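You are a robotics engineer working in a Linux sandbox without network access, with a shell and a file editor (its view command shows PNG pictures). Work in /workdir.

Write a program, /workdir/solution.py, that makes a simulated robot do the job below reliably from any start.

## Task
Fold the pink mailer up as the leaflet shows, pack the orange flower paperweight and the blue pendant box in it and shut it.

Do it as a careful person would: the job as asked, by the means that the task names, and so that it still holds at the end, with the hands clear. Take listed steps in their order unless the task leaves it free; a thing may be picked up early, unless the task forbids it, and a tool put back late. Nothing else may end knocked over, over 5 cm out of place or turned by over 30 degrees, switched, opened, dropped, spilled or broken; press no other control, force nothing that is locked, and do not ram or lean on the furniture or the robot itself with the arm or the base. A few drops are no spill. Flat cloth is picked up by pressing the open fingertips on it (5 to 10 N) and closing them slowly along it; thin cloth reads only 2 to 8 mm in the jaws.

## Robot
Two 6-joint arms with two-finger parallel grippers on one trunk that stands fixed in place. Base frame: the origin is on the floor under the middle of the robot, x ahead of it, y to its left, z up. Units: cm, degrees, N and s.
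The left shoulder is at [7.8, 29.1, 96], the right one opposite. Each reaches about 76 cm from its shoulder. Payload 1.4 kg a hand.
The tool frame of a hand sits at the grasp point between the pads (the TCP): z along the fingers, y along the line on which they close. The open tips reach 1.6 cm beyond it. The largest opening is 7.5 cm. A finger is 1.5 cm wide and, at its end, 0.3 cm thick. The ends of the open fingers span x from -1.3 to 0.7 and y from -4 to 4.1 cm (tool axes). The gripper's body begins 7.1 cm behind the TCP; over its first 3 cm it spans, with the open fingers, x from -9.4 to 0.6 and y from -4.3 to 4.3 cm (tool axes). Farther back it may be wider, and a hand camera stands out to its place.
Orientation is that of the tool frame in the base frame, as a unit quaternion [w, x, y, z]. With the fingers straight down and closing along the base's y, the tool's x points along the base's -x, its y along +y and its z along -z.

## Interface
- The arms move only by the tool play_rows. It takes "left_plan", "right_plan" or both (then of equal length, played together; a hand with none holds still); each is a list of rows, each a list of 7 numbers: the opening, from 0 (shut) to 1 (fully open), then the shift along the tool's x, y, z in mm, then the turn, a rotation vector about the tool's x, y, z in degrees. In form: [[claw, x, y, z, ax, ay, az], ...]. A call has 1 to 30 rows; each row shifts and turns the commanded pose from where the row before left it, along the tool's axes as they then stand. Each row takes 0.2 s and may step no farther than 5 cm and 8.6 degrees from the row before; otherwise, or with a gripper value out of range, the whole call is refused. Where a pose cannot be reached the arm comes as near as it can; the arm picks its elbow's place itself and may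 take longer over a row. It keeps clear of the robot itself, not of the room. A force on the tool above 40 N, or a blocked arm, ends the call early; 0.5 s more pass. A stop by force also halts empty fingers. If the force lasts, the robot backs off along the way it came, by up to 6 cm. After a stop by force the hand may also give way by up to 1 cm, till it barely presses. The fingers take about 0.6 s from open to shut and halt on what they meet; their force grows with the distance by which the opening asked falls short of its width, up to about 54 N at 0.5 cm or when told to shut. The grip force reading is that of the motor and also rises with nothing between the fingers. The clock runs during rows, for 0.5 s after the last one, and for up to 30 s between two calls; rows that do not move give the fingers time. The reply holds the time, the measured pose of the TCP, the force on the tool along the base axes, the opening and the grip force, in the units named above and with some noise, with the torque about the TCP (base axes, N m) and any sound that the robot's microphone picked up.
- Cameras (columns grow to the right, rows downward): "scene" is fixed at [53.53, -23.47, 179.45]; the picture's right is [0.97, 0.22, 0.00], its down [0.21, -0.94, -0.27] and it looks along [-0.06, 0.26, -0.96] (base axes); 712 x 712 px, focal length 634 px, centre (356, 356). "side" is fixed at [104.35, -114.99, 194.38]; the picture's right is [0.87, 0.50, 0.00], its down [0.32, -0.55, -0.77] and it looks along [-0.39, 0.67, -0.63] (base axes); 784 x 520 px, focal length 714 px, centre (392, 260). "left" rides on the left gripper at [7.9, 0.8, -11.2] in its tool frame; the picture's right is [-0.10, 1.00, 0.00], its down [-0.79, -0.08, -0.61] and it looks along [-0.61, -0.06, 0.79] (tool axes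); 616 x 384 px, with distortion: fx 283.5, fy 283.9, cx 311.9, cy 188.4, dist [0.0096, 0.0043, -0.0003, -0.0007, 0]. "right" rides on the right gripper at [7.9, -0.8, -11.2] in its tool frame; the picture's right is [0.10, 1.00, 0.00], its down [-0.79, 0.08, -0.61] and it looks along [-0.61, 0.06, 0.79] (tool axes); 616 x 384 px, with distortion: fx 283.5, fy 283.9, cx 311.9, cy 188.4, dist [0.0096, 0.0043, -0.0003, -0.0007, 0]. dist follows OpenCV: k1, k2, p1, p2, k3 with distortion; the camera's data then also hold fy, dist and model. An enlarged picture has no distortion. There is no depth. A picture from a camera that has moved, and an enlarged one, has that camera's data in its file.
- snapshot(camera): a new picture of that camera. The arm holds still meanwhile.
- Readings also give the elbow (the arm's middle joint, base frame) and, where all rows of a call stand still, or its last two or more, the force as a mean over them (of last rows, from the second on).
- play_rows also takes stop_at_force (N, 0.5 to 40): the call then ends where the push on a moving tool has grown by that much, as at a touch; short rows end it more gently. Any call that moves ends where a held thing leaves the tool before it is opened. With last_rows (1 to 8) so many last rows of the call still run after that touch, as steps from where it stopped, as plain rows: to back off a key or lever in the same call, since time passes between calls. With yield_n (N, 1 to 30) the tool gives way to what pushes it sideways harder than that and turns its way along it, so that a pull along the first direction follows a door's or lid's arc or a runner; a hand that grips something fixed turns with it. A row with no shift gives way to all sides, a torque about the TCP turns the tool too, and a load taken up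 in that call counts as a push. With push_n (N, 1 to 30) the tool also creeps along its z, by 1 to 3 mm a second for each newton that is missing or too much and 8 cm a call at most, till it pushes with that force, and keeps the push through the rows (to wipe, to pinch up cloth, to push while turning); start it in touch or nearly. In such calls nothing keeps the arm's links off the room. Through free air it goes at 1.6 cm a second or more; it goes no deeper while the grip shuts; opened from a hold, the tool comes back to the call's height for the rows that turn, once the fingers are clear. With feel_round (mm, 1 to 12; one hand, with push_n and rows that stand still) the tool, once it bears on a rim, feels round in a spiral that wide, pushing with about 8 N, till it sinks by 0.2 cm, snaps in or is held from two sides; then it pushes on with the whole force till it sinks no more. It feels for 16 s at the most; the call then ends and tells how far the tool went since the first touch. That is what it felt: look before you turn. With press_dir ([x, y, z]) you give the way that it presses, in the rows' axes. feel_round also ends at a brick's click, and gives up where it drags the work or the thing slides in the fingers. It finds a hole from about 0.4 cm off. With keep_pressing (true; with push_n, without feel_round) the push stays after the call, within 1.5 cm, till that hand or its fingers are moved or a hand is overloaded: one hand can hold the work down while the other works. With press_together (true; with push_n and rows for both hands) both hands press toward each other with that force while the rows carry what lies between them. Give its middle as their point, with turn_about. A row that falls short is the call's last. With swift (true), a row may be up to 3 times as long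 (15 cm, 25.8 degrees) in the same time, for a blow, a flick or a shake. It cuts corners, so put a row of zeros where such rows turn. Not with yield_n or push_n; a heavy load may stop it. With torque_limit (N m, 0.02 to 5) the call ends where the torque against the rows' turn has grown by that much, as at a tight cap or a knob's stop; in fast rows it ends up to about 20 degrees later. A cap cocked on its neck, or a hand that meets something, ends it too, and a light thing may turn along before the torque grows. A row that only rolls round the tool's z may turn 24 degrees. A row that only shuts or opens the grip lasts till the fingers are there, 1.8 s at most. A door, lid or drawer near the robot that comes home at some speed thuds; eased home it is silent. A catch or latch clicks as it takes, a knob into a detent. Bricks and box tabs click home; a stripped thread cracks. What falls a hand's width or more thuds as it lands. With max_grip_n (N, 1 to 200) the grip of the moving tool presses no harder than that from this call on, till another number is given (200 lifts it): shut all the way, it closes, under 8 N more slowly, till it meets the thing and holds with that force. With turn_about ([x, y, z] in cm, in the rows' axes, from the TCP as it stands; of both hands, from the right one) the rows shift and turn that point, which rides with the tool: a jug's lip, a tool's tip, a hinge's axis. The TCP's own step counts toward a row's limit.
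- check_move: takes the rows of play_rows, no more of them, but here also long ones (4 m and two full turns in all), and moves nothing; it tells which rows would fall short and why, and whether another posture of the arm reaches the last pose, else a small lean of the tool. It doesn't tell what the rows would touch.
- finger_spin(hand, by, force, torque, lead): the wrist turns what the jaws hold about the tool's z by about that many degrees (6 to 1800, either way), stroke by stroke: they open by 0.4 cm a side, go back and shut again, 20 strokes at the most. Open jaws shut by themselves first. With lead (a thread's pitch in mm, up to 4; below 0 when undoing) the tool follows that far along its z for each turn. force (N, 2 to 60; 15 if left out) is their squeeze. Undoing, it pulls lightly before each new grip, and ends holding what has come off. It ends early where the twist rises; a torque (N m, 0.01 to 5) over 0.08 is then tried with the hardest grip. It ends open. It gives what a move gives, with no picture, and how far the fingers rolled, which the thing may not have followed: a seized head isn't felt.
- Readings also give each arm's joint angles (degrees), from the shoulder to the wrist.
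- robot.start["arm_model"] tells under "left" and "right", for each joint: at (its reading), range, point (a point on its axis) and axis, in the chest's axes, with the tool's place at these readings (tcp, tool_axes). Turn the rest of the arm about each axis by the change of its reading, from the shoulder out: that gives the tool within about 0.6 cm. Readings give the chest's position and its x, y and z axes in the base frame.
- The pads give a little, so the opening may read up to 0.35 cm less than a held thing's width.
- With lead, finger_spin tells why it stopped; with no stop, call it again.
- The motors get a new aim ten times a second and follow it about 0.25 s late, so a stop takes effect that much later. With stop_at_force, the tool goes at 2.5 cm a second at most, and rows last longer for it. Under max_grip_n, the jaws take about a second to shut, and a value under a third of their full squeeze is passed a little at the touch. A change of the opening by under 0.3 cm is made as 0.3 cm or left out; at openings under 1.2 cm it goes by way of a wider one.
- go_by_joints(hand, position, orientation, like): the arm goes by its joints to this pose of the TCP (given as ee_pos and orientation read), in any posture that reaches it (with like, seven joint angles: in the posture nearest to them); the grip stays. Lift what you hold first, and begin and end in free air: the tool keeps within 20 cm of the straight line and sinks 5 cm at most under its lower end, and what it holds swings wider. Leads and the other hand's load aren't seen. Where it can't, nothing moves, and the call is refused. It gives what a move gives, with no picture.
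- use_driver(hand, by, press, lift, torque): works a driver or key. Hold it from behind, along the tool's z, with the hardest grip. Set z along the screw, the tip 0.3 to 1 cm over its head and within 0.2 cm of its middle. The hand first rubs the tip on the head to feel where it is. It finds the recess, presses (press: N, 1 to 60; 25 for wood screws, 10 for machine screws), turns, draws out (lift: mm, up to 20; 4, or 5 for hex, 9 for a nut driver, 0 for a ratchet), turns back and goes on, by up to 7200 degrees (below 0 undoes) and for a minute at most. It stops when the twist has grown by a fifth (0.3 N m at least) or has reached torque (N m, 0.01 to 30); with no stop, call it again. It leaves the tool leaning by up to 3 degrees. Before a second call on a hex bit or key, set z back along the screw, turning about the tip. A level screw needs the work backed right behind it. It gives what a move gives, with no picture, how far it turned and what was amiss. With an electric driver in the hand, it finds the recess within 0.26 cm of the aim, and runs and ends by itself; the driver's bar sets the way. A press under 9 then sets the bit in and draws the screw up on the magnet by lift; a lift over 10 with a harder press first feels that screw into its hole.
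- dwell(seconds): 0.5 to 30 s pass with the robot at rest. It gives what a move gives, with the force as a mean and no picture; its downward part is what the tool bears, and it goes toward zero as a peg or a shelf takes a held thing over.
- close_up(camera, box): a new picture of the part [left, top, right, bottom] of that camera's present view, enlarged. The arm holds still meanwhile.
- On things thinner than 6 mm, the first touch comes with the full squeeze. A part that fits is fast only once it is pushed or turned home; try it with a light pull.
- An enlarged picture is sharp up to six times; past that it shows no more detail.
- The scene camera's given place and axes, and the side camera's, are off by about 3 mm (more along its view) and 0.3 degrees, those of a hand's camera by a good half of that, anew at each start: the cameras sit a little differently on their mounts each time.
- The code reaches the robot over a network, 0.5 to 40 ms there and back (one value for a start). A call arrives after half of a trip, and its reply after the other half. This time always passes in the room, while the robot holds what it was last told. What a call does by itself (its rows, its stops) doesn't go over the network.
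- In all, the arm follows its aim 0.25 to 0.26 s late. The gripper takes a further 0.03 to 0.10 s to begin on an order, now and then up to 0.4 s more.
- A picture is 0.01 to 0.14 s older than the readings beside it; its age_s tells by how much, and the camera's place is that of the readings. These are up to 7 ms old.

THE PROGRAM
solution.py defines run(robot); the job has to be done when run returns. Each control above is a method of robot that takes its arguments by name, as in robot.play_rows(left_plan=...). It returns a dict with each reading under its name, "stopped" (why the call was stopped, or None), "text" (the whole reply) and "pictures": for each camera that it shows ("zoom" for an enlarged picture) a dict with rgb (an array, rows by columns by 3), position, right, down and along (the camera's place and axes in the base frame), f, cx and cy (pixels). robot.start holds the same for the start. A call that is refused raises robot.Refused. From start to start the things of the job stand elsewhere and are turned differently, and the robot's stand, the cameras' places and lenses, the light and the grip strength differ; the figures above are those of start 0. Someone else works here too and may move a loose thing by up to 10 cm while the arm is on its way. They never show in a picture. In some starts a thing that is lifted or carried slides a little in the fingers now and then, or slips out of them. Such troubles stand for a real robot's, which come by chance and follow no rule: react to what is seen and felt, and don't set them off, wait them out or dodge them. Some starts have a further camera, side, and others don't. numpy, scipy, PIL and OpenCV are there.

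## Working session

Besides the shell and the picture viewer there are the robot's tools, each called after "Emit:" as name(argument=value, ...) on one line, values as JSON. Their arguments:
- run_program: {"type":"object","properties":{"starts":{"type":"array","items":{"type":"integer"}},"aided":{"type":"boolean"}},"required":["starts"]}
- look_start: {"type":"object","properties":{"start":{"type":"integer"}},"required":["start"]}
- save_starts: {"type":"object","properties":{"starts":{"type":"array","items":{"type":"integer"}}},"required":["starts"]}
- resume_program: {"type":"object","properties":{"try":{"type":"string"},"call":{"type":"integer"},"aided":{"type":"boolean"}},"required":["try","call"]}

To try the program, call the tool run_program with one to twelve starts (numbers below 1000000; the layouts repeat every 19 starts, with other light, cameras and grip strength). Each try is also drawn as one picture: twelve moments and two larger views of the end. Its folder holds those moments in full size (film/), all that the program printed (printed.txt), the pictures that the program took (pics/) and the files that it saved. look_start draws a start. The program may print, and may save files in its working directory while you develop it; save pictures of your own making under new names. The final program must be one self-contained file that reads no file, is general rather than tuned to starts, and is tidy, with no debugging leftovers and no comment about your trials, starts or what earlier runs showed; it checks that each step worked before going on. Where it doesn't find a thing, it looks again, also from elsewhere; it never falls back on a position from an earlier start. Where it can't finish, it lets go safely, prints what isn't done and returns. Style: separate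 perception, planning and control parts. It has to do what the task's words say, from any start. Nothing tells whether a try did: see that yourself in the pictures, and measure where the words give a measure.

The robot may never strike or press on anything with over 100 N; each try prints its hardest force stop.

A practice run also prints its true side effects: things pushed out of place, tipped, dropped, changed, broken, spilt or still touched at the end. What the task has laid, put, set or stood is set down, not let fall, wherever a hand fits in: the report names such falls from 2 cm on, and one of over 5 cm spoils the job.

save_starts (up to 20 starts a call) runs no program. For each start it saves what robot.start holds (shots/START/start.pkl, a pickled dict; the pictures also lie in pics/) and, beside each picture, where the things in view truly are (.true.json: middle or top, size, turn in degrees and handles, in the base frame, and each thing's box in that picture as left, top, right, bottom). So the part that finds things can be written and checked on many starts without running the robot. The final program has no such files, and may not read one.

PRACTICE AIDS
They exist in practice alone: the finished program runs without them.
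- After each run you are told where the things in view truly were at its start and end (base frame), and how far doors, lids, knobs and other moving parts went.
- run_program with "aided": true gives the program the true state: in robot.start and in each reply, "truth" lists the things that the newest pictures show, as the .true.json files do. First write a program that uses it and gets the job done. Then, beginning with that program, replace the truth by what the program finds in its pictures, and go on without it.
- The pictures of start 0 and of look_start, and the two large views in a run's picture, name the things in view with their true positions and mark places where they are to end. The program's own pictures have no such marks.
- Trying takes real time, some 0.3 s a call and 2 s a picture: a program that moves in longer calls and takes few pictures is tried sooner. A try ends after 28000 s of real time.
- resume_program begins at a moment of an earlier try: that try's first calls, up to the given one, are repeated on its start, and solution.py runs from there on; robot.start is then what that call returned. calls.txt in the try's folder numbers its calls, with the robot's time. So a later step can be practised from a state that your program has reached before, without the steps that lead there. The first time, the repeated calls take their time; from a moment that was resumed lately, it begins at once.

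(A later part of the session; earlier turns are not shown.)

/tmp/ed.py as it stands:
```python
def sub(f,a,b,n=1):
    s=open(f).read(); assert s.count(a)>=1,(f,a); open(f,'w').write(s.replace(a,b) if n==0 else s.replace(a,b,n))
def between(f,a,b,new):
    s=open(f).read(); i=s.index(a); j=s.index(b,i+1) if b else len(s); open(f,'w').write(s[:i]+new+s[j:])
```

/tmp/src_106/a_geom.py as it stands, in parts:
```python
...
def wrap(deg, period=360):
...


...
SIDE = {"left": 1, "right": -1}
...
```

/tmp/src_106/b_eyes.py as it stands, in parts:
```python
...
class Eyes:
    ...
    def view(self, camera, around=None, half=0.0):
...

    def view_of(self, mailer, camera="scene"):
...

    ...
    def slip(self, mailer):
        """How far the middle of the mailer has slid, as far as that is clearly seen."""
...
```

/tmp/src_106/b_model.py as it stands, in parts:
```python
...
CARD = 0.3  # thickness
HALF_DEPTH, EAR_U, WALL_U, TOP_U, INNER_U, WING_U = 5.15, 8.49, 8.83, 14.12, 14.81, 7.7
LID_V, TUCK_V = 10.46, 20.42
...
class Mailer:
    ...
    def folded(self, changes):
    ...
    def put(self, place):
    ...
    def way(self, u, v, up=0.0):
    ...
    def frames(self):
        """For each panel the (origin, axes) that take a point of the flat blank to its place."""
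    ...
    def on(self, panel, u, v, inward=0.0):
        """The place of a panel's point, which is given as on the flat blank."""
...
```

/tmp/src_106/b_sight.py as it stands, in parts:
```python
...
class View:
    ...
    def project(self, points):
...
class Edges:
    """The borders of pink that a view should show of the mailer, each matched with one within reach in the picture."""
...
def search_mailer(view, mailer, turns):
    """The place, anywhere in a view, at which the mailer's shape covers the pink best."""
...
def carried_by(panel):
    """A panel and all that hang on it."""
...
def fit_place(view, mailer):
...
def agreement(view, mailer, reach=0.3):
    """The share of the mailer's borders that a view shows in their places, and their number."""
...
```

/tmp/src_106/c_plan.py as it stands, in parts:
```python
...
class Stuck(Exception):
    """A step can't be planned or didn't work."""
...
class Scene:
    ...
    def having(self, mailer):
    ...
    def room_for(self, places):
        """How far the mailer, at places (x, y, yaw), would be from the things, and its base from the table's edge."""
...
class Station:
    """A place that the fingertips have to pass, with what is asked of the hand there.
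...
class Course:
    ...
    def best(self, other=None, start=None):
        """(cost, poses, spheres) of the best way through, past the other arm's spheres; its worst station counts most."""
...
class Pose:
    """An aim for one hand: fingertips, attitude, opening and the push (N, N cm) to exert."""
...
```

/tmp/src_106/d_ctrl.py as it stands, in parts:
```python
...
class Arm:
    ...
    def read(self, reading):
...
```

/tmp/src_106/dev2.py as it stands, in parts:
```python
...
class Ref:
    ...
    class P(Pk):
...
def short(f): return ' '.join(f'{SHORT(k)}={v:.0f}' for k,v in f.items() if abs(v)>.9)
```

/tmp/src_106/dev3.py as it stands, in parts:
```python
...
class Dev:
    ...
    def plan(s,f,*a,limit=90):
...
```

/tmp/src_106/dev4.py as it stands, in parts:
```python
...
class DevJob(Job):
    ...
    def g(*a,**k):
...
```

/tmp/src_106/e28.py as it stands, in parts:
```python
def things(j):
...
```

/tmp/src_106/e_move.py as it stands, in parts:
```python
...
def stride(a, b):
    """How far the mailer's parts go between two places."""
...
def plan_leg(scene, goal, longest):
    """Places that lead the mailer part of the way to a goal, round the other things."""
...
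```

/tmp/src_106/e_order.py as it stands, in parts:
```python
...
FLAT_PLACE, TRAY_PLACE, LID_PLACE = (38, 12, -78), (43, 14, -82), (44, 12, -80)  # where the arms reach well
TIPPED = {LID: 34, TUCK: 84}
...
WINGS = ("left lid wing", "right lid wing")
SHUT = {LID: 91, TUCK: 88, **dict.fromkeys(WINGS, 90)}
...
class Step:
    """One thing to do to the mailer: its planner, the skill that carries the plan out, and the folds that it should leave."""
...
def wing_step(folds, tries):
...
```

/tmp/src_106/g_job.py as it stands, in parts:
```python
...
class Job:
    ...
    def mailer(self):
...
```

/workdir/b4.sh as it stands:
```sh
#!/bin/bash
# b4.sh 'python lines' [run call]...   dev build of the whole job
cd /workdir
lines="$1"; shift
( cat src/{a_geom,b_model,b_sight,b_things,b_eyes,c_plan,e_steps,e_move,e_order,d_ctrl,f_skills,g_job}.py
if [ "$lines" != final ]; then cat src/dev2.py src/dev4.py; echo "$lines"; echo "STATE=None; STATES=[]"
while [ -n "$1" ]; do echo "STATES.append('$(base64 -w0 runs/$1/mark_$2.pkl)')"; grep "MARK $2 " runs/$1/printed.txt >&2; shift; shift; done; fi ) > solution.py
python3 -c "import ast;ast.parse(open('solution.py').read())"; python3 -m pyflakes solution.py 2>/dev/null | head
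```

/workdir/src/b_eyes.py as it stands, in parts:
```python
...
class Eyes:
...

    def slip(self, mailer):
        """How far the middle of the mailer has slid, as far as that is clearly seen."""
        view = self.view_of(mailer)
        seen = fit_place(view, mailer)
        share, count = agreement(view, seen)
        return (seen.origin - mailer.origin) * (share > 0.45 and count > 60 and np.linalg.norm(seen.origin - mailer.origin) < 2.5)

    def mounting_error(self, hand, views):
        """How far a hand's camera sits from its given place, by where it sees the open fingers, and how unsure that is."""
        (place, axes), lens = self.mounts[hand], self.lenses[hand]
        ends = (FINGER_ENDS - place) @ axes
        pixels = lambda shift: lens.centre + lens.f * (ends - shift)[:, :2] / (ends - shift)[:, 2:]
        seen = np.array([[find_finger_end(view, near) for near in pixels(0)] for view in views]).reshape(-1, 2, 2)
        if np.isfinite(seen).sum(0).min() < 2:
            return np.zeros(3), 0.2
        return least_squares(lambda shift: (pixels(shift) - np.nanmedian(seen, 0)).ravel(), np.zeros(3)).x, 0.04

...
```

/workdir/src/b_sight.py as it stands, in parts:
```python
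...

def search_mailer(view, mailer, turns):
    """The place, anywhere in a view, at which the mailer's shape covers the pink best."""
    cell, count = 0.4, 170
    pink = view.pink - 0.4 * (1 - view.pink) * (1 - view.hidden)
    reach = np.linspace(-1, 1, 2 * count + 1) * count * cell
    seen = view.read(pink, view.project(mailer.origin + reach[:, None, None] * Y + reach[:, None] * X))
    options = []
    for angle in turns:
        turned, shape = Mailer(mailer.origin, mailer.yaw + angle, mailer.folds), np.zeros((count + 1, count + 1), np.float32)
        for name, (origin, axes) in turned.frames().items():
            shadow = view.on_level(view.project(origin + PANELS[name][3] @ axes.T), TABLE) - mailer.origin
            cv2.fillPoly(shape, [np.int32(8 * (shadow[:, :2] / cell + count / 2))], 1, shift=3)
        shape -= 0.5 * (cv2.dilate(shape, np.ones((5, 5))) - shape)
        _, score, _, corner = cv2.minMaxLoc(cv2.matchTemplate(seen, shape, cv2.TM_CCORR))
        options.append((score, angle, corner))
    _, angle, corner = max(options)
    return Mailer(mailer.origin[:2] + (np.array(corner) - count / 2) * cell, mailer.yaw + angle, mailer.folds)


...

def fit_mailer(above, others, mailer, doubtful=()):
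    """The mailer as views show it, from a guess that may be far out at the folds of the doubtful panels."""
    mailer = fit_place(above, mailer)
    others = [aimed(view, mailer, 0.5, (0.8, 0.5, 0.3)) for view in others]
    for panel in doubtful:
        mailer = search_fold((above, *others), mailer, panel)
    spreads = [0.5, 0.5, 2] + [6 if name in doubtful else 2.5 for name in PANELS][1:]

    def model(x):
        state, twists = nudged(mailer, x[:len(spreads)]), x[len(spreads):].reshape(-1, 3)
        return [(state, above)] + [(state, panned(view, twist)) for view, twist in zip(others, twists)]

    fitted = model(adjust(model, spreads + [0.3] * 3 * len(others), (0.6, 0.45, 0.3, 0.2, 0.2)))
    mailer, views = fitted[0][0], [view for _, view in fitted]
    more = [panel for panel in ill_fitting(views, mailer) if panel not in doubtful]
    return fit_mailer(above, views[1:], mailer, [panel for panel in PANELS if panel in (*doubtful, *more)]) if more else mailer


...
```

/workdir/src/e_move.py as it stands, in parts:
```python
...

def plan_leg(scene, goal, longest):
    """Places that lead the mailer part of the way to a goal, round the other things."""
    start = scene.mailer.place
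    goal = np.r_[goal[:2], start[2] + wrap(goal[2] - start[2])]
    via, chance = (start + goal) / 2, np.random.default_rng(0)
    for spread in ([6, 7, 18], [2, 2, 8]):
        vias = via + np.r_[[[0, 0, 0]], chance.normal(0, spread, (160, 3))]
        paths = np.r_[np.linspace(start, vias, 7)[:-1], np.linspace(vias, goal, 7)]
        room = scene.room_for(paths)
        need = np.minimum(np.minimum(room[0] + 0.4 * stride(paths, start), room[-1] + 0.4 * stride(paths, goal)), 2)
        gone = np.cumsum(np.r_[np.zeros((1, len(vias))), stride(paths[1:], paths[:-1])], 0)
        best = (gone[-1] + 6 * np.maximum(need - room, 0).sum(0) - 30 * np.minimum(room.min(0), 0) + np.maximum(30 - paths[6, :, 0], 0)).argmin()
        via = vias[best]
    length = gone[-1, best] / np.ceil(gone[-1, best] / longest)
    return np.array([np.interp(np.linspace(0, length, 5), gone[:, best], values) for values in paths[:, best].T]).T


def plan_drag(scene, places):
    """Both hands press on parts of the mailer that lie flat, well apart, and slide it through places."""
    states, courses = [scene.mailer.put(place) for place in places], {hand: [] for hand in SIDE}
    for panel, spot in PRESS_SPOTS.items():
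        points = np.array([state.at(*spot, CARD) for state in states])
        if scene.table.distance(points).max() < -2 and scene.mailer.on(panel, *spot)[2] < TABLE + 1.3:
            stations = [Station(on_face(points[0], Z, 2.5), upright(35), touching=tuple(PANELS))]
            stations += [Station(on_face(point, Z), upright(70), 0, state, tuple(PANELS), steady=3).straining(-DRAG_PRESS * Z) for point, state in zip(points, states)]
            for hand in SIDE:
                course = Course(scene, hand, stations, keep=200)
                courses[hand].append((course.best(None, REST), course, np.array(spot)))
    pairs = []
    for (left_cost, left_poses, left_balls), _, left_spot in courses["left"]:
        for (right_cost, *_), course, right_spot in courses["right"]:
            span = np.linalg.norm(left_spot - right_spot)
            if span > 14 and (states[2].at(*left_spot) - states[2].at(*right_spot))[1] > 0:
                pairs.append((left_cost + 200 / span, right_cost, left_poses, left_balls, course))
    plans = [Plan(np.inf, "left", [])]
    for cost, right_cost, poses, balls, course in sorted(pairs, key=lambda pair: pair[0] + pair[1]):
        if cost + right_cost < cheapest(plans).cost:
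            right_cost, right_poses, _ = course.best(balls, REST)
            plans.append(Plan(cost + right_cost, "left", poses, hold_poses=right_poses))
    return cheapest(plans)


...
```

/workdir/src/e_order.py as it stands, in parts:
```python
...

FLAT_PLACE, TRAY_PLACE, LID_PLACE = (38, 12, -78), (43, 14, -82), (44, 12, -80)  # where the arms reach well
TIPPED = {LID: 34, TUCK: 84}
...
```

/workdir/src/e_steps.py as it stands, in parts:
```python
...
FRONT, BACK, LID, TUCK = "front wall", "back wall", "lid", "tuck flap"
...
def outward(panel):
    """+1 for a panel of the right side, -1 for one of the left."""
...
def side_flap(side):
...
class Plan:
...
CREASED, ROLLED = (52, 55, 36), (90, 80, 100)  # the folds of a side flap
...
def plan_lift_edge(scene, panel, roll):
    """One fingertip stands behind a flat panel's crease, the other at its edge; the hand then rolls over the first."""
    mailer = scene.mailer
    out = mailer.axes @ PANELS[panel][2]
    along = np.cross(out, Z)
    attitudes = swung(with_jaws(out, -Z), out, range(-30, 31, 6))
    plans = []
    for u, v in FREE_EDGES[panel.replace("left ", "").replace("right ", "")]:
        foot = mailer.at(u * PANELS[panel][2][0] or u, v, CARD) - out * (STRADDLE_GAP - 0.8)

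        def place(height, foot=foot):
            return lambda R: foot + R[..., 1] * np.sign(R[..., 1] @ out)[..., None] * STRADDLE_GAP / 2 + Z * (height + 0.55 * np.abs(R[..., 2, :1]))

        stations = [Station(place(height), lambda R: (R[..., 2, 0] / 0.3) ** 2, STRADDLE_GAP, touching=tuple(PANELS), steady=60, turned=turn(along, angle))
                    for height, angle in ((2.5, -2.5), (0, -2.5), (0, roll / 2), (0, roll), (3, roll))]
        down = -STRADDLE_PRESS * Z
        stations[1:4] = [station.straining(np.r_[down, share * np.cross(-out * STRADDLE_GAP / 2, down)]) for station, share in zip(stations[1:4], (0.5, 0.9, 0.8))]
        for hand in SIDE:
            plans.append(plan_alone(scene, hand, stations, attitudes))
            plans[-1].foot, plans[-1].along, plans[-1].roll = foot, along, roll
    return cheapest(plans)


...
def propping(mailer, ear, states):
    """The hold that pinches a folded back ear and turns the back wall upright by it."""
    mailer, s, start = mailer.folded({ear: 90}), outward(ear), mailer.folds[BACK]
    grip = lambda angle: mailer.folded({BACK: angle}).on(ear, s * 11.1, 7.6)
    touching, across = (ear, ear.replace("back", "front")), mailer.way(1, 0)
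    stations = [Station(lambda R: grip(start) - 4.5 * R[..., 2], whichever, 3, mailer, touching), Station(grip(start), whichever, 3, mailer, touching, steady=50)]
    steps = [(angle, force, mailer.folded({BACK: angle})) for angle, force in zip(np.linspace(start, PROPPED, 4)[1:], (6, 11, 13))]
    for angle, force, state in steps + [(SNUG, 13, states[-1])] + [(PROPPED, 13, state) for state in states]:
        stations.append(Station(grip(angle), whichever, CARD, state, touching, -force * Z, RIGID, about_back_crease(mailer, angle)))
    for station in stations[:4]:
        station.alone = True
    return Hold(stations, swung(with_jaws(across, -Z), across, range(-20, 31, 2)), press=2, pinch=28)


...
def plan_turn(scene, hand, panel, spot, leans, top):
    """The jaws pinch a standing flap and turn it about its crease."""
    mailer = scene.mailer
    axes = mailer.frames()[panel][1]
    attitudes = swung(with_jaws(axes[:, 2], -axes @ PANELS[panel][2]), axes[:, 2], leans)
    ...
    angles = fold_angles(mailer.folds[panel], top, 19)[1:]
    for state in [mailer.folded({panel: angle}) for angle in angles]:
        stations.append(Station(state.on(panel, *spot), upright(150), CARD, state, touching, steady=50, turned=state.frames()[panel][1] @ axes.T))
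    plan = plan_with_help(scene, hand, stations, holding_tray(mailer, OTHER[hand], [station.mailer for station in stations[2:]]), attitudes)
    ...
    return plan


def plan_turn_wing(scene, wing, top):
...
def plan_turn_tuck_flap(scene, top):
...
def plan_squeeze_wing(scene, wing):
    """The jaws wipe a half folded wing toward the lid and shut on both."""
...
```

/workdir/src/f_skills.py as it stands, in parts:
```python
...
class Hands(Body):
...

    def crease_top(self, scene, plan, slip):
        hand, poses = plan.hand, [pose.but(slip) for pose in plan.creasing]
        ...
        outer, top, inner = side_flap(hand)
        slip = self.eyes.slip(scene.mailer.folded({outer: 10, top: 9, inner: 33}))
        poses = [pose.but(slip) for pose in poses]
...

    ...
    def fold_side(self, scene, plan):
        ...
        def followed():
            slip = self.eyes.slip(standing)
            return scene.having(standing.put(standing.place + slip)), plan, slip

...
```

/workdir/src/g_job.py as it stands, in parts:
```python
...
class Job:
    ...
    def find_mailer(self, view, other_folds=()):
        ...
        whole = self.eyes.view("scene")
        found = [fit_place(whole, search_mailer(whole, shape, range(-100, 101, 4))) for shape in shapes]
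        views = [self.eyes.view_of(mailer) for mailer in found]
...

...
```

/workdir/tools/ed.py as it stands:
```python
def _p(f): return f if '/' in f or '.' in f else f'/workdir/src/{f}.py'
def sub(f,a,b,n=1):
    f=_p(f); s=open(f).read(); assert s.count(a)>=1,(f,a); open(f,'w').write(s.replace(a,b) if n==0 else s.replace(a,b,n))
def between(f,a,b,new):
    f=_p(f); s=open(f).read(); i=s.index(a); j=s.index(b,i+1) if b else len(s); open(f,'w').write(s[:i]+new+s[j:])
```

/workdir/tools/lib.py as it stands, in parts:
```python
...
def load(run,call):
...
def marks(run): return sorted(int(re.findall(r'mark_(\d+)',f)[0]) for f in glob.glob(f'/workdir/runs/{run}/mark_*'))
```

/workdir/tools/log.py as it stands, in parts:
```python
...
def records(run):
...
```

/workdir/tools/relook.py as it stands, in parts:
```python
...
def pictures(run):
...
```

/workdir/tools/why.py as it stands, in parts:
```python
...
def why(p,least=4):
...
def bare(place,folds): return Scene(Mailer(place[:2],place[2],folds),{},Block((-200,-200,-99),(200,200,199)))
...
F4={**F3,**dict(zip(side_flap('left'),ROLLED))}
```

```bash
cd /workdir && ./py 100 <<'EOF'
from ed import *
sub('b_sight','''def fit_mailer(above''','''def lid_contrast(view, mailer):
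    """How much darker a view is just outside the lid's three free edges than just inside them."""
    corners = np.array([(-WING_U, LID_V), (-WING_U, TUCK_V + 0.08), (WING_U, TUCK_V + 0.08), (WING_U, LID_V)])
    spots, inward = np.linspace(corners[:-1], corners[1:], 31)[3:-3], 0.15 * np.array([(1, 0), (0, -1), (-1, 0)])
    origin, axes = mailer.frames()["lid"]
    inside, outside = (view.project(origin + np.insert(spots + s * inward, 2, -CARD / 2, -1) @ axes.T) for s in (1, -1))
    darker = 1 - view.read(view.bright, outside) / np.maximum(view.read(view.bright, inside), 0.001)
    return (np.clip(darker, -0.3, 0.3) * (view.read(view.hidden, inside, 1) < 0.5)).mean(0).sum()


def fit_lid(views, mailer):
    """A lid that is nearly shut has pink all round it, so it is told by its edges' shadows; without them it isn't taken as shut."""
    if mailer.folds["lid"] < 66:
        return mailer
    states = [mailer.folded({"lid": angle}) for angle in range(66, 95)]
    contrasts = [sum(lid_contrast(view, state) for view in views) for state in states]
    return states[np.argmax(contrasts)] if max(contrasts) > 0.9 else mailer.folded({"lid": min(mailer.folds["lid"], 87)})


def fit_mailer(above''')
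sub('b_sight','''if panel in (*doubtful, *more)]) if more else mailer''','''if panel in (*doubtful, *more)]) if more else fit_lid(views, mailer)''')
sub('b_sight','''def search_mailer(view, mailer, turns):
    """The place, anywhere in a view, at which the mailer's shape covers the pink best."""''','''def search_mailer(view, mailer, turns, within=np.inf):
    """The place, within some distance of the one thought, at which the mailer's shape covers the pink of a view best."""''')
sub('b_sight','''    options = []
    for angle in turns:''','''    near, options = np.uint8(np.hypot(*(np.indices((count + 1, count + 1)) - count / 2)) * cell < within), []
    for angle in turns:''')
sub('b_sight','cv2.minMaxLoc(cv2.matchTemplate(seen, shape, cv2.TM_CCORR))','cv2.minMaxLoc(cv2.matchTemplate(seen, shape, cv2.TM_CCORR), near)')
sub('g_job','search_mailer(whole, shape, range(-100, 101, 4))','search_mailer(whole, shape, range(-100, 101, 4), 17)')
EOF
grep -n "WING_U\|LID_V\b" src/b_model.py | head -3; ./b4.sh 'UNTIL=0'; timeout 500 python3 tools/propk.py $(ls runs | grep -E "^10[46]_start") 2>&1 | cut -c1-200
```

```text
7:HALF_DEPTH, EAR_U, WALL_U, TOP_U, INNER_U, WING_U = 5.15, 8.49, 8.83, 14.12, 14.81, 7.7
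8:LID_V, TUCK_V = 10.46, 20.42
24:        "lid": ("back wall", (0, LID_V), (0, 1), both([(7.74, 10.46), (7.74, 20.42)])),
104_start88 434 K0 38/38 L -2 K86(0.91) hand+0 d-0.1,0.0,0.5 | K86(0.90) hand+0 d-0.3,-0.2,-0.7 | K86(0.74) hand+0 d-0.6,-0.9,-4.7
104_start89 444 K0 36/36 L -2 K85(0.91) hand+0 d-0.1,-0.0,0.6 | K86(0.92) hand+0 d-0.2,-0.1,-0.2 | K86(0.91) hand+0 d-0.3,-0.4,-2.3
104_start91 432 K0 43/43 L -0 K85(0.93) hand+0 d-0.2,0.1,0.2 | K86(0.90) hand+1 d-0.3,0.0,-0.3 | K86(0.78) hand+0 d-0.5,-0.3,-2.1
104_start92 447 K0 41/41 L 1 K85(0.92) hand+0 d0.0,0.1,0.7 | K86(0.85) hand+1 d-0.1,-0.1,-0.6 | K86(0.86) hand+0 d-0.3,-0.3,-2.5
104_start93 414 K0 40/39 L -1 K85(0.90) hand+0 d0.0,0.1,0.7 | K85(0.89) hand+1 d-0.3,-0.2,-1.1 | K86(0.75) hand+1 d-0.4,-0.4,-3.0
104_start94 466 K0 36/35 L -3 K85(0.92) hand+0 d0.1,-0.0,0.0 | K85(0.91) hand+1 d0.0,-0.1,-0.5 | K86(0.92) hand+1 d-0.1,-0.4,-1.8
104_start95 388 K0 42/42 L 0 K84(0.88) hand+0 d-0.1,-0.2,1.7 | K85(0.89) hand+1 d-0.1,-0.2,1.8 | K84(0.90) hand-0 d-0.8,-1.4,-5.8
104_start96 369 K0 42/42 L -0 K84(0.93) hand+0 d-0.1,0.1,1.0 | K85(0.90) hand+1 d-0.1,-0.0,0.5 | K86(0.76) hand+0 d-0.3,-0.2,-1.1
104_start97 399 K0 35/35 L -1 K85(0.89) hand+0 d0.1,0.0,0.1 | K86(0.87) hand+1 d-0.0,-0.1,-0.6 | K86(0.89) hand+0 d-0.1,-0.3,-2.3
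104_start98 368 K0 39/38 L -2 K80(0.86) hand+0 d0.1,-0.2,1.0 | K86(0.89) hand+1 d-0.1,-0.3,0.2 | K87(0.81) hand-0 d-0.3,-0.5,-1.9
104_start99 433 K0 42/42 L 0 K85(0.95) hand+0 d0.0,-0.1,0.3 | K86(0.91) hand+1 d-0.2,-0.3,-1.2 | K86(0.92) hand+1 d-0.3,-0.4,-2.2
104_start99 505 K0 44/45 L 1 K85(0.89) hand+0 d0.1,-0.2,0.1
106_start100 397 K0 41/39 L -3 K85(0.92) hand+0 d-0.1,-0.1,0.6 | K86(0.91) hand+0 d-0.2,-0.2,0.2 | K86(0.77) hand-0 d-0.6,-0.9,-4.1
106_start101 356 K0 39/38 L -2 K83(0.86) hand+0 d0.1,-0.0,-0.1 | K93(0.88) hand-0 d0.0,-0.1,-0.6 | K93(0.81) hand-1 d0.2,-0.1,-0.7
106_start101 483 K0 46/46 L -1 K85(0.93) hand+0 d0.0,-0.1,0.1 | K83(0.67) hand+0 d0.0,-0.1,-0.0 | K83(0.67) hand+0 d0.0,-0.1,-0.2
106_start101 583 K0 46/46 L -1 K82(0.84) hand+0 d0.1,-0.2,0.3
106_start101 636 K0 48/49 L 0 K81(0.83) hand+0 d0.0,-0.2,0.2
106_start101 697 K0 47/48 L 0 K83(0.86) hand+0 d-0.0,-0.1,0.0
106_start101 776 K0 47/47 L -0 K82(0.83) hand+0 d0.1,-0.0,-0.1
106_start102 423 K0 35/35 L -1 K84(0.92) hand+0 d-0.2,-0.9,1.6 | K85(0.91) hand+1 d-0.3,-0.9,1.0 | K85(0.90) hand+0 d-0.5,-1.2,-1.3
106_start103 435 K0 36/35 L -3 K85(0.91) hand+0 d-0.1,0.0,1.6 | K86(0.88) hand+1 d-0.2,-0.1,1.1 | K86(0.86) hand+0 d-0.5,-0.5,-2.3
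106_start104 361 K0 42/41 L -2 K85(0.92) hand+0 d-0.0,-0.1,0.4 | K86(0.91) hand+0 d-0.1,-0.1,0.1 | K86(0.82) hand+0 d-0.2,-0.3,-1.4
106_start105 492 K0 42/43 L 1 K85(0.89) hand+0 d0.4,0.0,0.2 | K86(0.88) hand+1 d0.3,-0.1,-0.3 | K86(0.92) hand+0 d0.1,-0.4,-2.5
106_start106 393 K0 36/36 L -1 K86(0.91) hand+0 d-0.0,-0.2,1.6 | K86(0.88) hand+0 d-0.1,-0.3,0.8 | K86(0.92) hand-0 d-0.2,-0.5,-0.7
106_start107 435 K0 40/41 L -0 K85(0.90) hand+0 d-0.2,-0.6,1.6 | K85(0.88) hand+1 d-0.3,-0.6,1.1 | K85(0.83) hand+0 d-0.4,-0.8,-0.1
106_start108 381 K0 37/36 L -2 K85(0.92) hand+0 d-0.1,0.0,1.0 | K86(0.92) hand+1 d-0.1,-0.0,0.7 | K86(0.93) hand+0 d-0.3,-0.2,-1.2
106_start109 520 K0 42/42 L -1 K84(0.89) hand+0 d-0.4,0.1,0.9 | K85(0.90) hand+1 d-0.5,0.0,0.6 | K86(0.92) hand+1 d-1.0,-0.8,-5.0
106_start110 471 K0 40/40 L -0 K85(0.93) hand+0 d-0.2,-0.3,1.0 | K86(0.92) hand+1 d-0.2,-0.2,1.1 | K86(0.79) hand+0 d-0.3,-0.5,-0.5
106_start111 419 K0 36/35 L -1 K85(0.91) hand+0 d-0.1,0.0,1.0 | K86(0.89) hand+0 d-0.2,-0.1,-0.0 | K86(0.71) hand+0 d-0.3,-0.4,-1.6
106_start111 508 K0 48/48 L -0 K85(0.89) hand+0 d-0.1,-0.1,1.3
```

```bash
cd /workdir; diff -r src /tmp/src_106 | grep -c '^[<>]'; grep -n "def fit_lid\|def lid_contrast\|within" src/b_sight.py; grep -n "astride" src/e_steps.py src/f_skills.py
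```

```text
66
118:    """The borders of pink that a view should show of the mailer, each matched with one within reach in the picture."""
174:def search_mailer(view, mailer, turns, within=np.inf):
175:    """The place, within some distance of the one thought, at which the mailer's shape covers the pink of a view best."""
180:    near, options = np.uint8(np.hypot(*(np.indices((count + 1, count + 1)) - count / 2)) * cell < within), []
218:    """By how many square cm the pink outweighs the rest within the mailer's outline; on its base, anything may lie."""
260:def lid_contrast(view, mailer):
270:def fit_lid(views, mailer):
src/e_steps.py:405:def astride_lid(mailer, flap, stroke):
src/e_steps.py:426:    stations = astride_lid(mailer, wing, [(s * u, v, mailer.folds[LID], fold, ahead, behind, force * inward) for u, v, fold, ahead, behind, force in (
src/e_steps.py:432:    plan.astride, plan.shut, plan.held = 4, 5, 5
src/e_steps.py:451:    stations, attitudes = astride_lid(mailer, TUCK, stroke), along_lid(mailer, range(-35, 36, 5))
src/e_steps.py:453:    plan.astride, plan.shut, plan.held = 3, 7, held
src/f_skills.py:218:        self.work(hand, poses[1:plan.astride], step=0.5, max_grip_n=20)
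src/f_skills.py:219:        self.steer(hand, poses[plan.astride:plan.shut], 13, tolerance=0.45, step=0.5, give_up=1.4)
```

```bash
cd /workdir && ./py 100 <<'EOF'
from ed import *
between('b_eyes','    def slip(self, mailer):','    def mounting_error','''    def glance(self, mailer):
        """The mailer with its place and its standing back wall as they are now, if one view shows that clearly."""
        view = self.view_of(mailer)
        placed = fit_place(view, mailer)
        options = (placed.folded({"back wall": angle}) for angle in range(79, 98, 2))
        seen = max(options, key=lambda state: Edges(state, view, 0.3, carried_by("back wall")).support)
        share, count = agreement(view, seen)
        return seen if share > 0.45 and count > 60 and np.linalg.norm(seen.origin - mailer.origin) < 2.5 else mailer

''')
sub('f_skills','''    def crease_top(self, scene, plan, slip):''','''    def slip(self, plan, mailer):
        """How far the mailer has slid during the work on a side; makes sure that the lid doesn't lean over that side's way."""
        seen = self.eyes.glance(mailer)
        if plan.propped and seen.folds[BACK] > 90 and self.failures < 3:
            raise Stuck("the back ear has slid in the jaws")
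        return seen.origin - mailer.origin

    def crease_top(self, scene, plan, slip):''')
sub('f_skills','self.eyes.slip(scene.mailer.folded({outer: 10, top: 9, inner: 33}))','self.slip(plan, scene.mailer.folded({outer: 10, top: 9, inner: 33}))')
sub('f_skills','slip = self.eyes.slip(standing)','slip = self.slip(plan, standing)')
sub('e_steps','press=2, pinch=28)','press=2, pinch=38)')
EOF
grep -n "slip" tools/dry.py; cat > tools/propk2.py <<'EOF'
"""propk2.py RUN...: what glance tells in the slip views of side steps"""
import sys; sys.path.insert(0,'/workdir/tools')
from relook import *
from log import records
for run in sys.argv[1:]:
    R={r['n']:r for r in records(run)}; P=pictures(run); M=marks(run); out={}
    for k in sorted(P):
        a,b=R.get(k-1),R.get(k+1)
        if a and b and 'fold_side' in a['chain'] and 'fold_side' in b['chain'] and 'approach' not in a['chain']:
            mk=max(m for m in M if m<k); job=load(run,mk); m=job.mailer
            side='left' if m.folds['right outer wall']>80 else 'right'
            for h,x in a['arms'].items(): job.hands.arms[h].aim=Pose(x['tip'],x['R'],x['gap'])
            v=view(job,'scene',P[k]); n=len(out.setdefault(mk,[]))
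            fl=[{}, dict(zip(side_flap(side),(10,9,33))), dict(zip(side_flap(side),CREASED))][min(n,2)]
            s=m.folded({**({BACK:85} if side=='right' else {}),**fl}); job.eyes.view_of=lambda m:v; g=job.eyes.glance(s)
            out[mk].append('%s K%.0f%s d%.1f'%(side[0],g.folds[BACK],'?'*(g is s),np.linalg.norm(g.origin-s.origin)))
    print(run,' || '.join(' '.join(o) for o in out.values()))
EOF
./b4.sh 'UNTIL=0'; timeout 560 python3 tools/propk2.py $(ls runs | grep -E "^10[46]_start") 2>&1 | cut -c1-200
```

```text
13:    def get_ready(s): s.scene,s.board,s.items=scene_of(s.n); s.eyes.in_place=lambda m:True; s.eyes.slip=lambda m:np.zeros(3); s.hands.rest(s.scene)
104_start88 r K85 d0.2 r K85 d0.4 r K85 d1.3 || l K89 d0.1 l K89 d0.2 l K89 d0.2
104_start89 r K85 d0.1 r K83 d0.2 r K83 d0.5 || l K91 d0.3 l K91 d0.3 l K91 d0.3
104_start90 
104_start91 r K85 d0.2 r K85 d0.3 r K87 d0.6 || l K89 d0.4 l K89 d0.3 l K89 d0.2
104_start92 r K85 d0.1 r K85 d0.3 r K85 d0.6 || l K91 d0.4 l K91 d0.3 l K91 d0.3
104_start93 r K85 d0.2 r K85 d0.3 r K85 d0.7 || l K89 d0.4 l K89 d0.3 l K89 d0.3
104_start94 r K85 d0.1 r K85 d0.2 r K85 d0.4 || l K89 d0.3 l K89 d0.2 l K89 d0.2
104_start95 r K85 d0.1 r K85 d0.2 r K85 d1.5 || l K89 d0.2 l K89 d0.2 l K89 d0.2
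104_start96 r K85 d0.2 r K85 d0.1 r K85 d0.4 || l K89 d0.1 l K89 d0.2 l K89 d0.2
104_start97 r K85 d0.1 r K85 d0.2 r K85 d0.5 || l K91 d0.1 l K91 d0.1 l K91 d0.2
104_start98 r K85 d0.2 r K85 d0.5 r K85 d1.0 || l K89 d0.0 l K89 d0.1 l K89 d0.1
104_start99 r K85 d0.1 r K85 d0.5 r K85 d0.8 || r K85 d0.2 || l K89 d0.0 l K89 d0.0 l K89 d0.0
106_start100 r K85 d0.1 r K85 d0.3 r K85 d1.1 || l K89 d0.1 l K89 d0.1 l K89 d0.2
106_start101 r K85 d0.1 r K93 d0.1 r K93 d0.3 || r K85 d0.2 r K87 d0.1 r K89 d0.1 || r K85 d0.3 || r K85 d0.2 || r K85 d0.1 || r K85 d0.1
106_start102 r K85 d0.8 r K85 d1.0 r K85 d1.3 || l K89 d0.4 l K89 d0.4 l K89 d0.4
106_start103 r K85 d0.1 r K85 d0.3 r K85 d1.0 || l K87 d0.0 l K87 d0.1 l K87 d0.0
106_start104 r K85 d0.1 r K85 d0.1 r K85 d0.4 || l K91 d0.1 l K91 d0.2 l K91 d0.1
106_start105 r K85 d0.4 r K85 d0.3 r K85 d0.5 || l K89 d0.2 l K89 d0.1 l K89 d0.1
106_start106 r K85 d0.3 r K85 d0.4 r K85 d0.7 || l K89 d0.3 l K89 d0.2 l K89 d0.3
106_start107 r K85 d0.6 r K85 d0.8 r K85 d1.0 || l K89 d0.2 l K89 d0.2 l K89 d0.2
106_start108 r K85 d0.1 r K85 d0.2 r K85 d0.6 || l K91 d0.1 l K91 d0.0 l K90? d0.0
106_start109 r K85 d0.4 r K85 d0.5 r K85 d1.4 || l K87 d0.1 l K87 d0.1 l K87 d0.3
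106_start110 r K85 d0.3 r K85 d0.4 r K85 d0.6 || l K87 d0.0 l K87 d0.0 l K87 d0.2
106_start111 r K85 d0.1 r K85 d0.2 r K87 d0.5 || r K85 d0.2 || l K81 d0.2 l K81 d0.2 l K81 d0.2
```

```bash
cd /workdir && sed -i 's/s.eyes.slip=lambda m:np.zeros(3)/s.eyes.glance=lambda m:m/' tools/dry.py && ./py 100 <<'EOF'
from ed import *
between('e_order','def wing_step(','def plan_tip_lid','''def wing_step(folds, tries, enough=80):
    for wing in WINGS:
        name = "fold in the " + wing
        if folds[wing] < 45:
            return Step("bend the " + wing, lambda scene: plan_turn_wing(scene, wing, 108), "turn_flap", {wing: 62}, LID_PLACE)
        if folds[wing] < (enough if tries[name] < 3 else 70):
            return Step(name, lambda scene: plan_squeeze_wing(scene, wing), "squeeze_flap", {wing: 90}, LID_PLACE)
    return None


''')
between('e_order','def lid_step(',None,'''def tuck_flap_step(folds):
    wings = {wing: folds[wing] for wing in WINGS}
    if folds[TUCK] < 35:
        return Step("bend the tuck flap", lambda scene: plan_turn_tuck_flap(scene, 90), "turn_flap", {TUCK: 49, **wings}, LID_PLACE)
    if folds[TUCK] < 66:
        return Step("fold in the tuck flap", plan_squeeze_tuck_flap, "squeeze_flap", {TUCK: 78, **wings}, LID_PLACE)
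    return Step("tip the lid", plan_tip_lid, "squeeze_flap", {**TIPPED, **wings}, LID_PLACE)


def lid_step(folds, tries):
    if folds[LID] < 20:
        return wing_step(folds, tries, 78) or tuck_flap_step(folds)
    if folds[LID] < 60 and folds[TUCK] < 70 and tries["tip the lid again"] <= tries["shut the lid"]:
        return Step("tip the lid again", plan_tip_lid, "squeeze_flap", {**TIPPED, LID: max(folds[LID], TIPPED[LID])}, None)
    if folds[LID] < 83:
        return Step("shut the lid", plan_shut, "shut_lid", SHUT, None)
    for flap in (TUCK, *WINGS):
        if folds[flap] < (60 if flap == TUCK else 35):
            raise Stuck(f"the {flap} sticks out")
    return Step("press the lid home", plan_shut, "shut_lid", SHUT, None) if folds[LID] < 88.5 else None
''')
EOF
cat tools/why.py; ./b4.sh 'UNTIL=0'; ./py 400 <<'EOF'
from why import *
from lib import *
for run,mk in (('106_start100',700),('106_start102',720),('106_start106',686),('106_start108',750),('104_start98',689)):
    job=load(run,mk); sc=job.scene; print(run,sc.mailer.place.round(1),short(sc.mailer.folds))
    p=plan_turn_tuck_flap(sc,90); print('   here',p.hand,round(p.cost))
    p=plan_turn_tuck_flap(sc.having(sc.mailer.put(np.array(LID_PLACE,float))),90); print('   LID_PLACE',p.hand,round(p.cost))
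EOF
```

```text
"""explains plan costs: from why import *"""
from dry import *
NAMES=['upper']*4+['fore']*7+['wrist']*4+['palm']*11+['stalk']*3+['cam']+['fing%d'%i for i in range(15)]*2
_best=Course.best; LAST={}
def best(self,other=None,start=None):
    r=_best(self,other,start); LAST[id(r[1][0])]=(self,other,r); return r
Course.best=best
_init=Course.__init__
def init(self,scene,*a,**k): _init(self,scene,*a,**k); self.scene=scene
Course.__init__=init
def explain(course,other,r,least=4):
    sc,hand=course.scene,course.hand
    for k,(s,p,b) in enumerate(zip(course.stations,r[1],r[2])):
        q,spare=inverse(hand,p.tip,p.R); sent=sc.misreadings[hand].reading(p.tip,p.R); sent=sent+give(hand,sent,s.strain); near=np.minimum(.12*FROM_TIP,1)
        R={'reach/j%d'%(1+np.minimum(q-JOINT_RANGE[:,0],JOINT_RANGE[:,1]-q).argmin()):(spare-7)/5,'sentj%d'%(1+np.minimum(sent-JOINT_RANGE[:,0],JOINT_RANGE[:,1]-sent).argmin()):(to_limits(sent)-3)/2,'trunk':trunk_clearance(b[0]),'senttrunk':trunk_clearance(b[1])+.5}
        for n,blk in sc.things.items():
            g=blk.distance(b[0])-RADII-near; g=np.where(FROM_TIP<8,9,g) if n in s.touching else g; R[n+':'+NAMES[g.argmin()]]=g.min()
        for n,d in {'table':b[0][:,2]-TABLE,**(s.mailer or sc.mailer).distances(b[0])}.items():
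            d=np.where(FROM_TIP<7,9,d) if n in s.touching else d; g=np.where(FROM_TIP<(2 if s.touching else 0),9,(d-RADII)/np.maximum(near,.3)-.6); R[n+':'+NAMES[g.argmin()]]=g.min()
        if other is not None and not s.alone: R['arms']=arm_clearance(b,other).min()
        like=float(s.liking(p.R[None])[0]); worst=sorted(R.items(),key=lambda x:x[1])[:2]
        if like+sum(tightness(v) for _,v in worst)>least: print(f'    {hand[0]}{k} like {like:.0f}',*[f'{n}={v:.1f}' for n,v in worst if v<1.5])
def why(p,least=4):
    print('  cost',round(p.cost),p.hand)
    for poses in (p.poses,p.hold_poses):
        if poses: c=LAST[id(poses[0])]; print('   ',c[0].hand,round(c[2][0])); explain(*c,least)
def bare(place,folds): return Scene(Mailer(place[:2],place[2],folds),{},Block((-200,-200,-99),(200,200,199)))
F0={FRONT:90,'left front ear':-30,'right front ear':-30,'left back ear':15}
F1={**F0,BACK:42,'left back ear':27,'left inner wall':20,'right inner wall':20}
EARS={f'{s} {e} ear':90 for s in SIDE for e in('front','back')}
F2={**F1,**EARS}
F3={**F2,BACK:90,**dict(zip(side_flap('right'),ROLLED))}
F4={**F3,**dict(zip(side_flap('left'),ROLLED))}
106_start100 [ 43.8  12.2 -80.4] FW=90 BW=92 L=-1 RFE=97 RBE=88 ROW=91 RWT=80 RIW=100 RLW=92 LFE=88 LBE=92 LOW=90 LWT=80 LIW=100 LLW=91
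   here right 82
   LID_PLACE right 81
106_start102 [ 41.5   8.4 -82.6] FW=91 BW=91 L=-1 RFE=84 RBE=88 ROW=89 RWT=80 RIW=100 RLW=91 LFE=84 LBE=88 LOW=90 LWT=80 LIW=100 LLW=92
   here right 94
   LID_PLACE right 82
106_start106 [ 39.6  11.1 -80.4] FW=92 BW=92 L=-1 RFE=88 RBE=88 ROW=90 RWT=80 RIW=100 RLW=93 LFE=92 LBE=92 LOW=90 LWT=80 LIW=100 LLW=92
   here right 87
   LID_PLACE right 80
106_start108 [ 38.5   9.6 -76.7] FW=91 BW=92 L=-2 RFE=85 RBE=90 ROW=90 RWT=80 RIW=100 RLW=93 LFE=91 LBE=91 LOW=92 LWT=80 LIW=100 LLW=92
   here right 174
   LID_PLACE right 81
104_start98 [ 44.   12.1 -80. ] FW=91 BW=91 L=-2 TF=1 RFE=92 RBE=89 ROW=91 RWT=89 RIW=99 RLW=92 LFE=82 LBE=88 LOW=90 LWT=77 LIW=114 LLW=91
   here right 80
   LID_PLACE right 80
```

```bash
cd /workdir && ./py 500 <<'EOF'
from why import *
from lib import *
import dry
job=load('104_start98',689); sc=job.scene
# re-create with the dry module's classes
base=bare(LID_PLACE,{**F4,**dict.fromkeys(WINGS,91),LID:-1})
m=base.mailer
for hand in SIDE:
  for top in (90,82):
    p=plan_turn(base,hand,TUCK,(outward(hand)*4.5,TUCK_V+2.3),-outward(hand)*np.arange(0,91,10),top)
    print(hand,top); why(p)
    if p.hold_poses: print('  hold at',((p.hold_poses[1].tip-m.origin)@m.axes).round(1),'dir',(p.hold_poses[1].R[:,2]@m.axes).round(2),'work dir',(p.poses[1].R[:,2]@m.axes).round(2))
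EOF
```

```text
left 90
  cost 434 left
    left 134
    l6 like 0 left lid wing:fing4=-0.3 reach/j4=-0.2
left 82
  cost 17 left
    left 8
    l6 like 0 reach/j4=0.7 left lid wing:fing4=0.7
    right 9
    r2 like 0 tuck flap:wrist=0.6 right lid wing:palm=0.8
    r3 like 0 tuck flap:wrist=0.3 right lid wing:palm=0.8
    r4 like 0 tuck flap:wrist=0.7 right lid wing:palm=0.8
    r6 like 0 tuck flap:palm=0.4 right lid wing:palm=0.8
    r7 like 0 tuck flap:palm=0.4 right lid wing:palm=0.8
  hold at [ 3.  -5.1  3.2] dir [-0.34  0.   -0.94] work dir [ 0.94 -0.01 -0.34]
right 90
  cost 18 right
    right 7
    r6 like 0 right lid wing:fing5=0.4 reach/j4=1.2
    left 11
    l2 like 0 tuck flap:wrist=0.3 left lid wing:palm=0.8
    l3 like 0 tuck flap:wrist=0.1 left lid wing:palm=0.8
    l4 like 0 tuck flap:wrist=0.7 left lid wing:palm=0.8
    l6 like 0 tuck flap:palm=0.1 left lid wing:palm=0.8
    l7 like 0 tuck flap:palm=0.1 left lid wing:palm=0.8
  hold at [-3.  -5.2  3.2] dir [ 0.34  0.   -0.94] work dir [-0.98 -0.   -0.17]
right 82
  cost 12 right
    right 1
    left 11
    l2 like 0 tuck flap:wrist=0.3 left lid wing:palm=0.8
    l3 like 0 tuck flap:wrist=0.0 left lid wing:palm=0.8
    l4 like 0 tuck flap:wrist=0.5 left lid wing:palm=0.8
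    l6 like 0 tuck flap:palm=0.4 left lid wing:palm=0.8
    l7 like 0 tuck flap:palm=0.4 left lid wing:palm=0.8
  hold at [-3.  -5.2  3.2] dir [ 0.34  0.   -0.94] work dir [-0.94 -0.01 -0.34]
```

```bash
cd /workdir && ./py 100 <<'EOF'
from ed import *
sub('e_steps','''    for state in [mailer.folded({panel: angle}) for angle in angles]:
        stations.append(Station(state.on(panel, *spot)''','''    lid = mailer.folds[LID] - 5 * (panel == TUCK)  # keeps the flap off the helping hand
    for state in [mailer.folded({LID: lid, panel: angle}) for angle in angles]:
        stations.append(Station(state.on(panel, *spot)''')
EOF
./b4.sh 'UNTIL=0'; ./py 500 <<'EOF'
from why import *
from lib import *
for run,mk in (('106_start100',700),('106_start102',720),('106_start106',686),('106_start108',750),('104_start98',689)):
    job=load(run,mk); sc=job.scene
    p=plan_turn_tuck_flap(sc,90); q=plan_turn_tuck_flap(sc.having(sc.mailer.put(np.array(LID_PLACE,float))),90); print(run,sc.mailer.place.round(1),'here',p.hand,round(p.cost),'LID_PLACE',q.hand,round(q.cost))
for K in (89,91,93):
    base=bare(LID_PLACE,{**F4,**dict.fromkeys(WINGS,92),LID:-1,BACK:K}); p=plan_turn_tuck_flap(base,90); print(K); why(p)
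for TF in (0,49,81):
  for w in WINGS:
    base=bare(LID_PLACE,{**F4,**dict.fromkeys(WINGS,92),w:72,LID:-1,TUCK:TF}); p=plan_squeeze_wing(base,w); m=base.mailer
    print(TF,w,round(p.cost),'dir',(p.poses[3].R[:,2]@m.axes).round(2),'x',(p.poses[3].R[:,0]@m.axes).round(2))
EOF
```

```text
106_start100 [ 43.8  12.2 -80.4] here right 16 LID_PLACE right 15
106_start102 [ 41.5   8.4 -82.6] here right 20 LID_PLACE right 16
106_start106 [ 39.6  11.1 -80.4] here right 22 LID_PLACE right 18
106_start108 [ 38.5   9.6 -76.7] here right 23 LID_PLACE right 18
104_start98 [ 44.   12.1 -80. ] here right 17 LID_PLACE right 17
89
  cost 9 right
    right 4
    left 4
91
  cost 12 right
    right 5
    left 7
    l1 like 0 left lid wing:palm=0.6 tuck flap:wrist=0.9
    l3 like 0 tuck flap:wrist=0.4 left lid wing:palm=1.1
93
  cost 18 right
    right 6
    r6 like 0 right lid wing:fing5=0.7 reach/j4=0.8
    left 11
    l1 like 0 left lid wing:palm=0.3 tuck flap:wrist=0.4
    l2 like 0 tuck flap:wrist=0.4 left lid wing:palm=0.7
    l3 like 0 tuck flap:wrist=0.1 left lid wing:palm=0.7
    l4 like 0 tuck flap:wrist=0.7 left lid wing:palm=0.7
    l6 like 0 tuck flap:palm=0.2 left lid wing:palm=0.7
    l7 like 0 tuck flap:palm=0.2 left lid wing:palm=0.7
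0 left lid wing 8 dir [ 0.71 -0.01 -0.71] x [0.71 0.01 0.71]
0 right lid wing 15 dir [-0.82 -0.01 -0.57] x [ 0.57 -0.01 -0.82]
49 left lid wing 10 dir [ 0.71 -0.01 -0.71] x [0.71 0.01 0.71]
49 right lid wing 17 dir [-0.82 -0.01 -0.57] x [ 0.57 -0.01 -0.82]
81 left lid wing 12 dir [ 0.71 -0.01 -0.71] x [0.71 0.01 0.71]
81 right lid wing 18 dir [-0.82 -0.01 -0.57] x [ 0.57 -0.01 -0.82]
```

```bash
cd /workdir && ./py 100 <<'EOF'
from ed import *
between('e_move','def plan_leg(','def plan_drag','''def plan_path(scene, goal):
    """Places that lead the mailer to a goal, round the other things."""
    start = scene.mailer.place
    goal = np.r_[goal[:2], start[2] + wrap(goal[2] - start[2])]
    knots, chance = np.linspace(start, goal, 4), np.random.default_rng(0)
    for spread in (1, 0.6, 0.4, 0.25, 0.15):
        detours = chance.normal(0, spread, (2, 120, 3)) * [6, 7, 18]
        options = np.repeat(knots[:, None], 121, 1)
        options[1:3, 1:] += (detours + detours[0] * 1.2) / 1.6
        paths = np.concatenate([*np.linspace(options[:-1], options[1:], 8, endpoint=False, axis=1), options[-1:]])
        room = scene.room_for(paths)
        need = np.minimum(np.minimum(room[0] + 0.4 * stride(paths, start), room[-1] + 0.4 * stride(paths, goal)), 2)
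        cost = stride(paths[1:], paths[:-1]).sum(0) + 3 * np.maximum(need - room, 0).sum(0) + np.maximum(30 - paths[12, :, 0], 0)
        best = (cost + 60 * np.maximum(np.minimum(need, 0.3) - room, 0).max(0)).argmin()
        knots = options[:, best]
    return paths[:, best]


def first_leg(path, longest):
    gone = np.cumsum(np.r_[0, stride(path[1:], path[:-1])])
    length = gone[-1] / np.ceil(gone[-1] / longest)
    return np.array([np.interp(np.linspace(0, length, 5), gone, values) for values in path.T]).T


''')
sub('e_move','''    plans = []
    for longest in (16, 8, 4):
        places = plan_leg(scene, goal, longest)''','''    plans, path = [], plan_path(scene, goal)
    for longest in (16, 8, 4):
        places = first_leg(path, longest)''')
EOF
grep -n "plan_leg" tools/*.py src/*.py | head; ./b4.sh 'UNTIL=0'; grep -n "move to\|plan_move\|^LOOK\|MARK" runs/106_start110/printed.txt | head -24 | cut -c1-170; ./py 500 <<'EOF'
from why import *
from lib import *
import time
job=load('106_start110',123); sc=job.scene; goal=np.array((28.65,16.76,-95.36))
t=time.time(); P=plan_path(sc,goal); print(time.time()-t, sc.mailer.place, sc.room_for(sc.mailer.place), sc.room_for(goal))
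print(P[::4].round(1)); print(sc.room_for(P).round(1)); print(sc.room_for(np.linspace(P[:-1],P[1:],5).reshape(-1,3)).min(), stride(P[1:],P[:-1]).sum())
EOF
```

```text
4:LOOK [ 30.24  13.25 -17.82] TF=-1 LBE=2 LOW=1 cpu 1.6
6:MARK 58  stage 0 t 0 real 116
12:LOOK [ 30.62  14.1  -18.37] FW=19 TF=-2 LFE=1 LBE=3 LOW=1 cpu 2.2
14:MARK 73  stage 2 t 0 real 159
18:LOOK [ 30.61  14.57 -17.8 ] FW=34 L=1 TF=-2 ROW=-1 LBE=3 LOW=1 cpu 2.3
20:MARK 88  stage 2 t 0 real 198
24:LOOK [ 30.94  14.38 -17.75] FW=95 BW=-2 L=2 TF=-2 RFE=-39 RBE=-2 ROW=-3 RWT=1 RIW=1 RLW=-1 LFE=-39 LBE=3 cpu 4.0
26:MARK 123  stage 2 t 0 real 276
30:  move to [ 28.65  16.76 -95.36]
31:   plan_move (array([ 26.19,  17.02, -59.98]), 'left', np.float64(0.3), [array([ 3.  , -4.88,  3.29])]) cpu 0.8
33:LOOK [ 26.42  17.32 -59.74] FW=94 BW=-2 L=2 RFE=-39 RBE=-1 ROW=-2 LFE=-38 LBE=1 cpu 1.5
35:MARK 136  stage 3 t 0 real 439
36:   plan_move (array([ 28.65,  16.76, -95.36]), 'left', np.float64(8.2), [array([-11.5 ,   0.  ,   0.52]), array([17.  , -0.  ,  0.38])]) cpu 2.9
38:LOOK [ 28.83  16.81 -88.65] FW=94 BW=-2 L=2 RFE=-39 ROW=-1 RLW=-1 LFE=-38 cpu 1.8
40:MARK 147  stage 3 t 0 real 473
41:   plan_move (array([ 28.65,  16.76, -95.36]), 'left', np.float64(1.8), [array([-3.  , -4.91,  3.29])]) cpu 0.9
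43:LOOK [ 28.64  16.77 -95.25] FW=95 BW=-2 L=2 RFE=-39 ROW=-1 RLW=-1 LFE=-38 LWT=-1 cpu 1.6
45:MARK 161  stage 3 t 0 real 499
48:LOOK [ 28.46  15.86 -95.7 ] FW=94 BW=-2 L=2 RFE=-39 RBE=-1 ROW=-1 RLW=-1 LFE=-38 LBE=16 LWT=-1 cpu 3.0
50:MARK 176  stage 3 t 0 real 539
53:  move to [ 30.16  13.93 -99.47]
54:   plan_move (array([ 30.16,  13.93, -99.47]), 'left', np.float64(0.8), [array([-3.  , -4.91,  3.29])]) cpu 0.9
56:LOOK [ 29.99  13.95 -99.3 ] FW=95 BW=-2 L=2 RFE=-39 RBE=-2 ROW=-1 RLW=-2 LFE=-38 LBE=15 LWT=-1 LIW=-1 cpu 1.6
58:MARK 190  stage 3 t 0 real 581
2.72135066986084 [ 30.94  14.38 -17.75] 1.0605351476112306 0.7254093762238272
[[ 30.9  14.4 -17.7]
 [ 29.3  15.4 -20.4]
 [ 27.7  16.5 -23.1]
 [ 26.9  16.1 -52.1]
 [ 26.1  15.8 -81.1]
 [ 27.4  16.3 -88.2]
 [ 28.6  16.8 -95.4]]
[1.1 1.1 1.2 1.3 1.2 1.2 1.2 0.9 0.7 0.6 0.5 0.5 0.6 0.9 1.2 1.2 1.6 1.8 1.6 1.4 1.2 1.1 0.9 0.8 0.7]
0.43938268994830865 26.720615202854162
```

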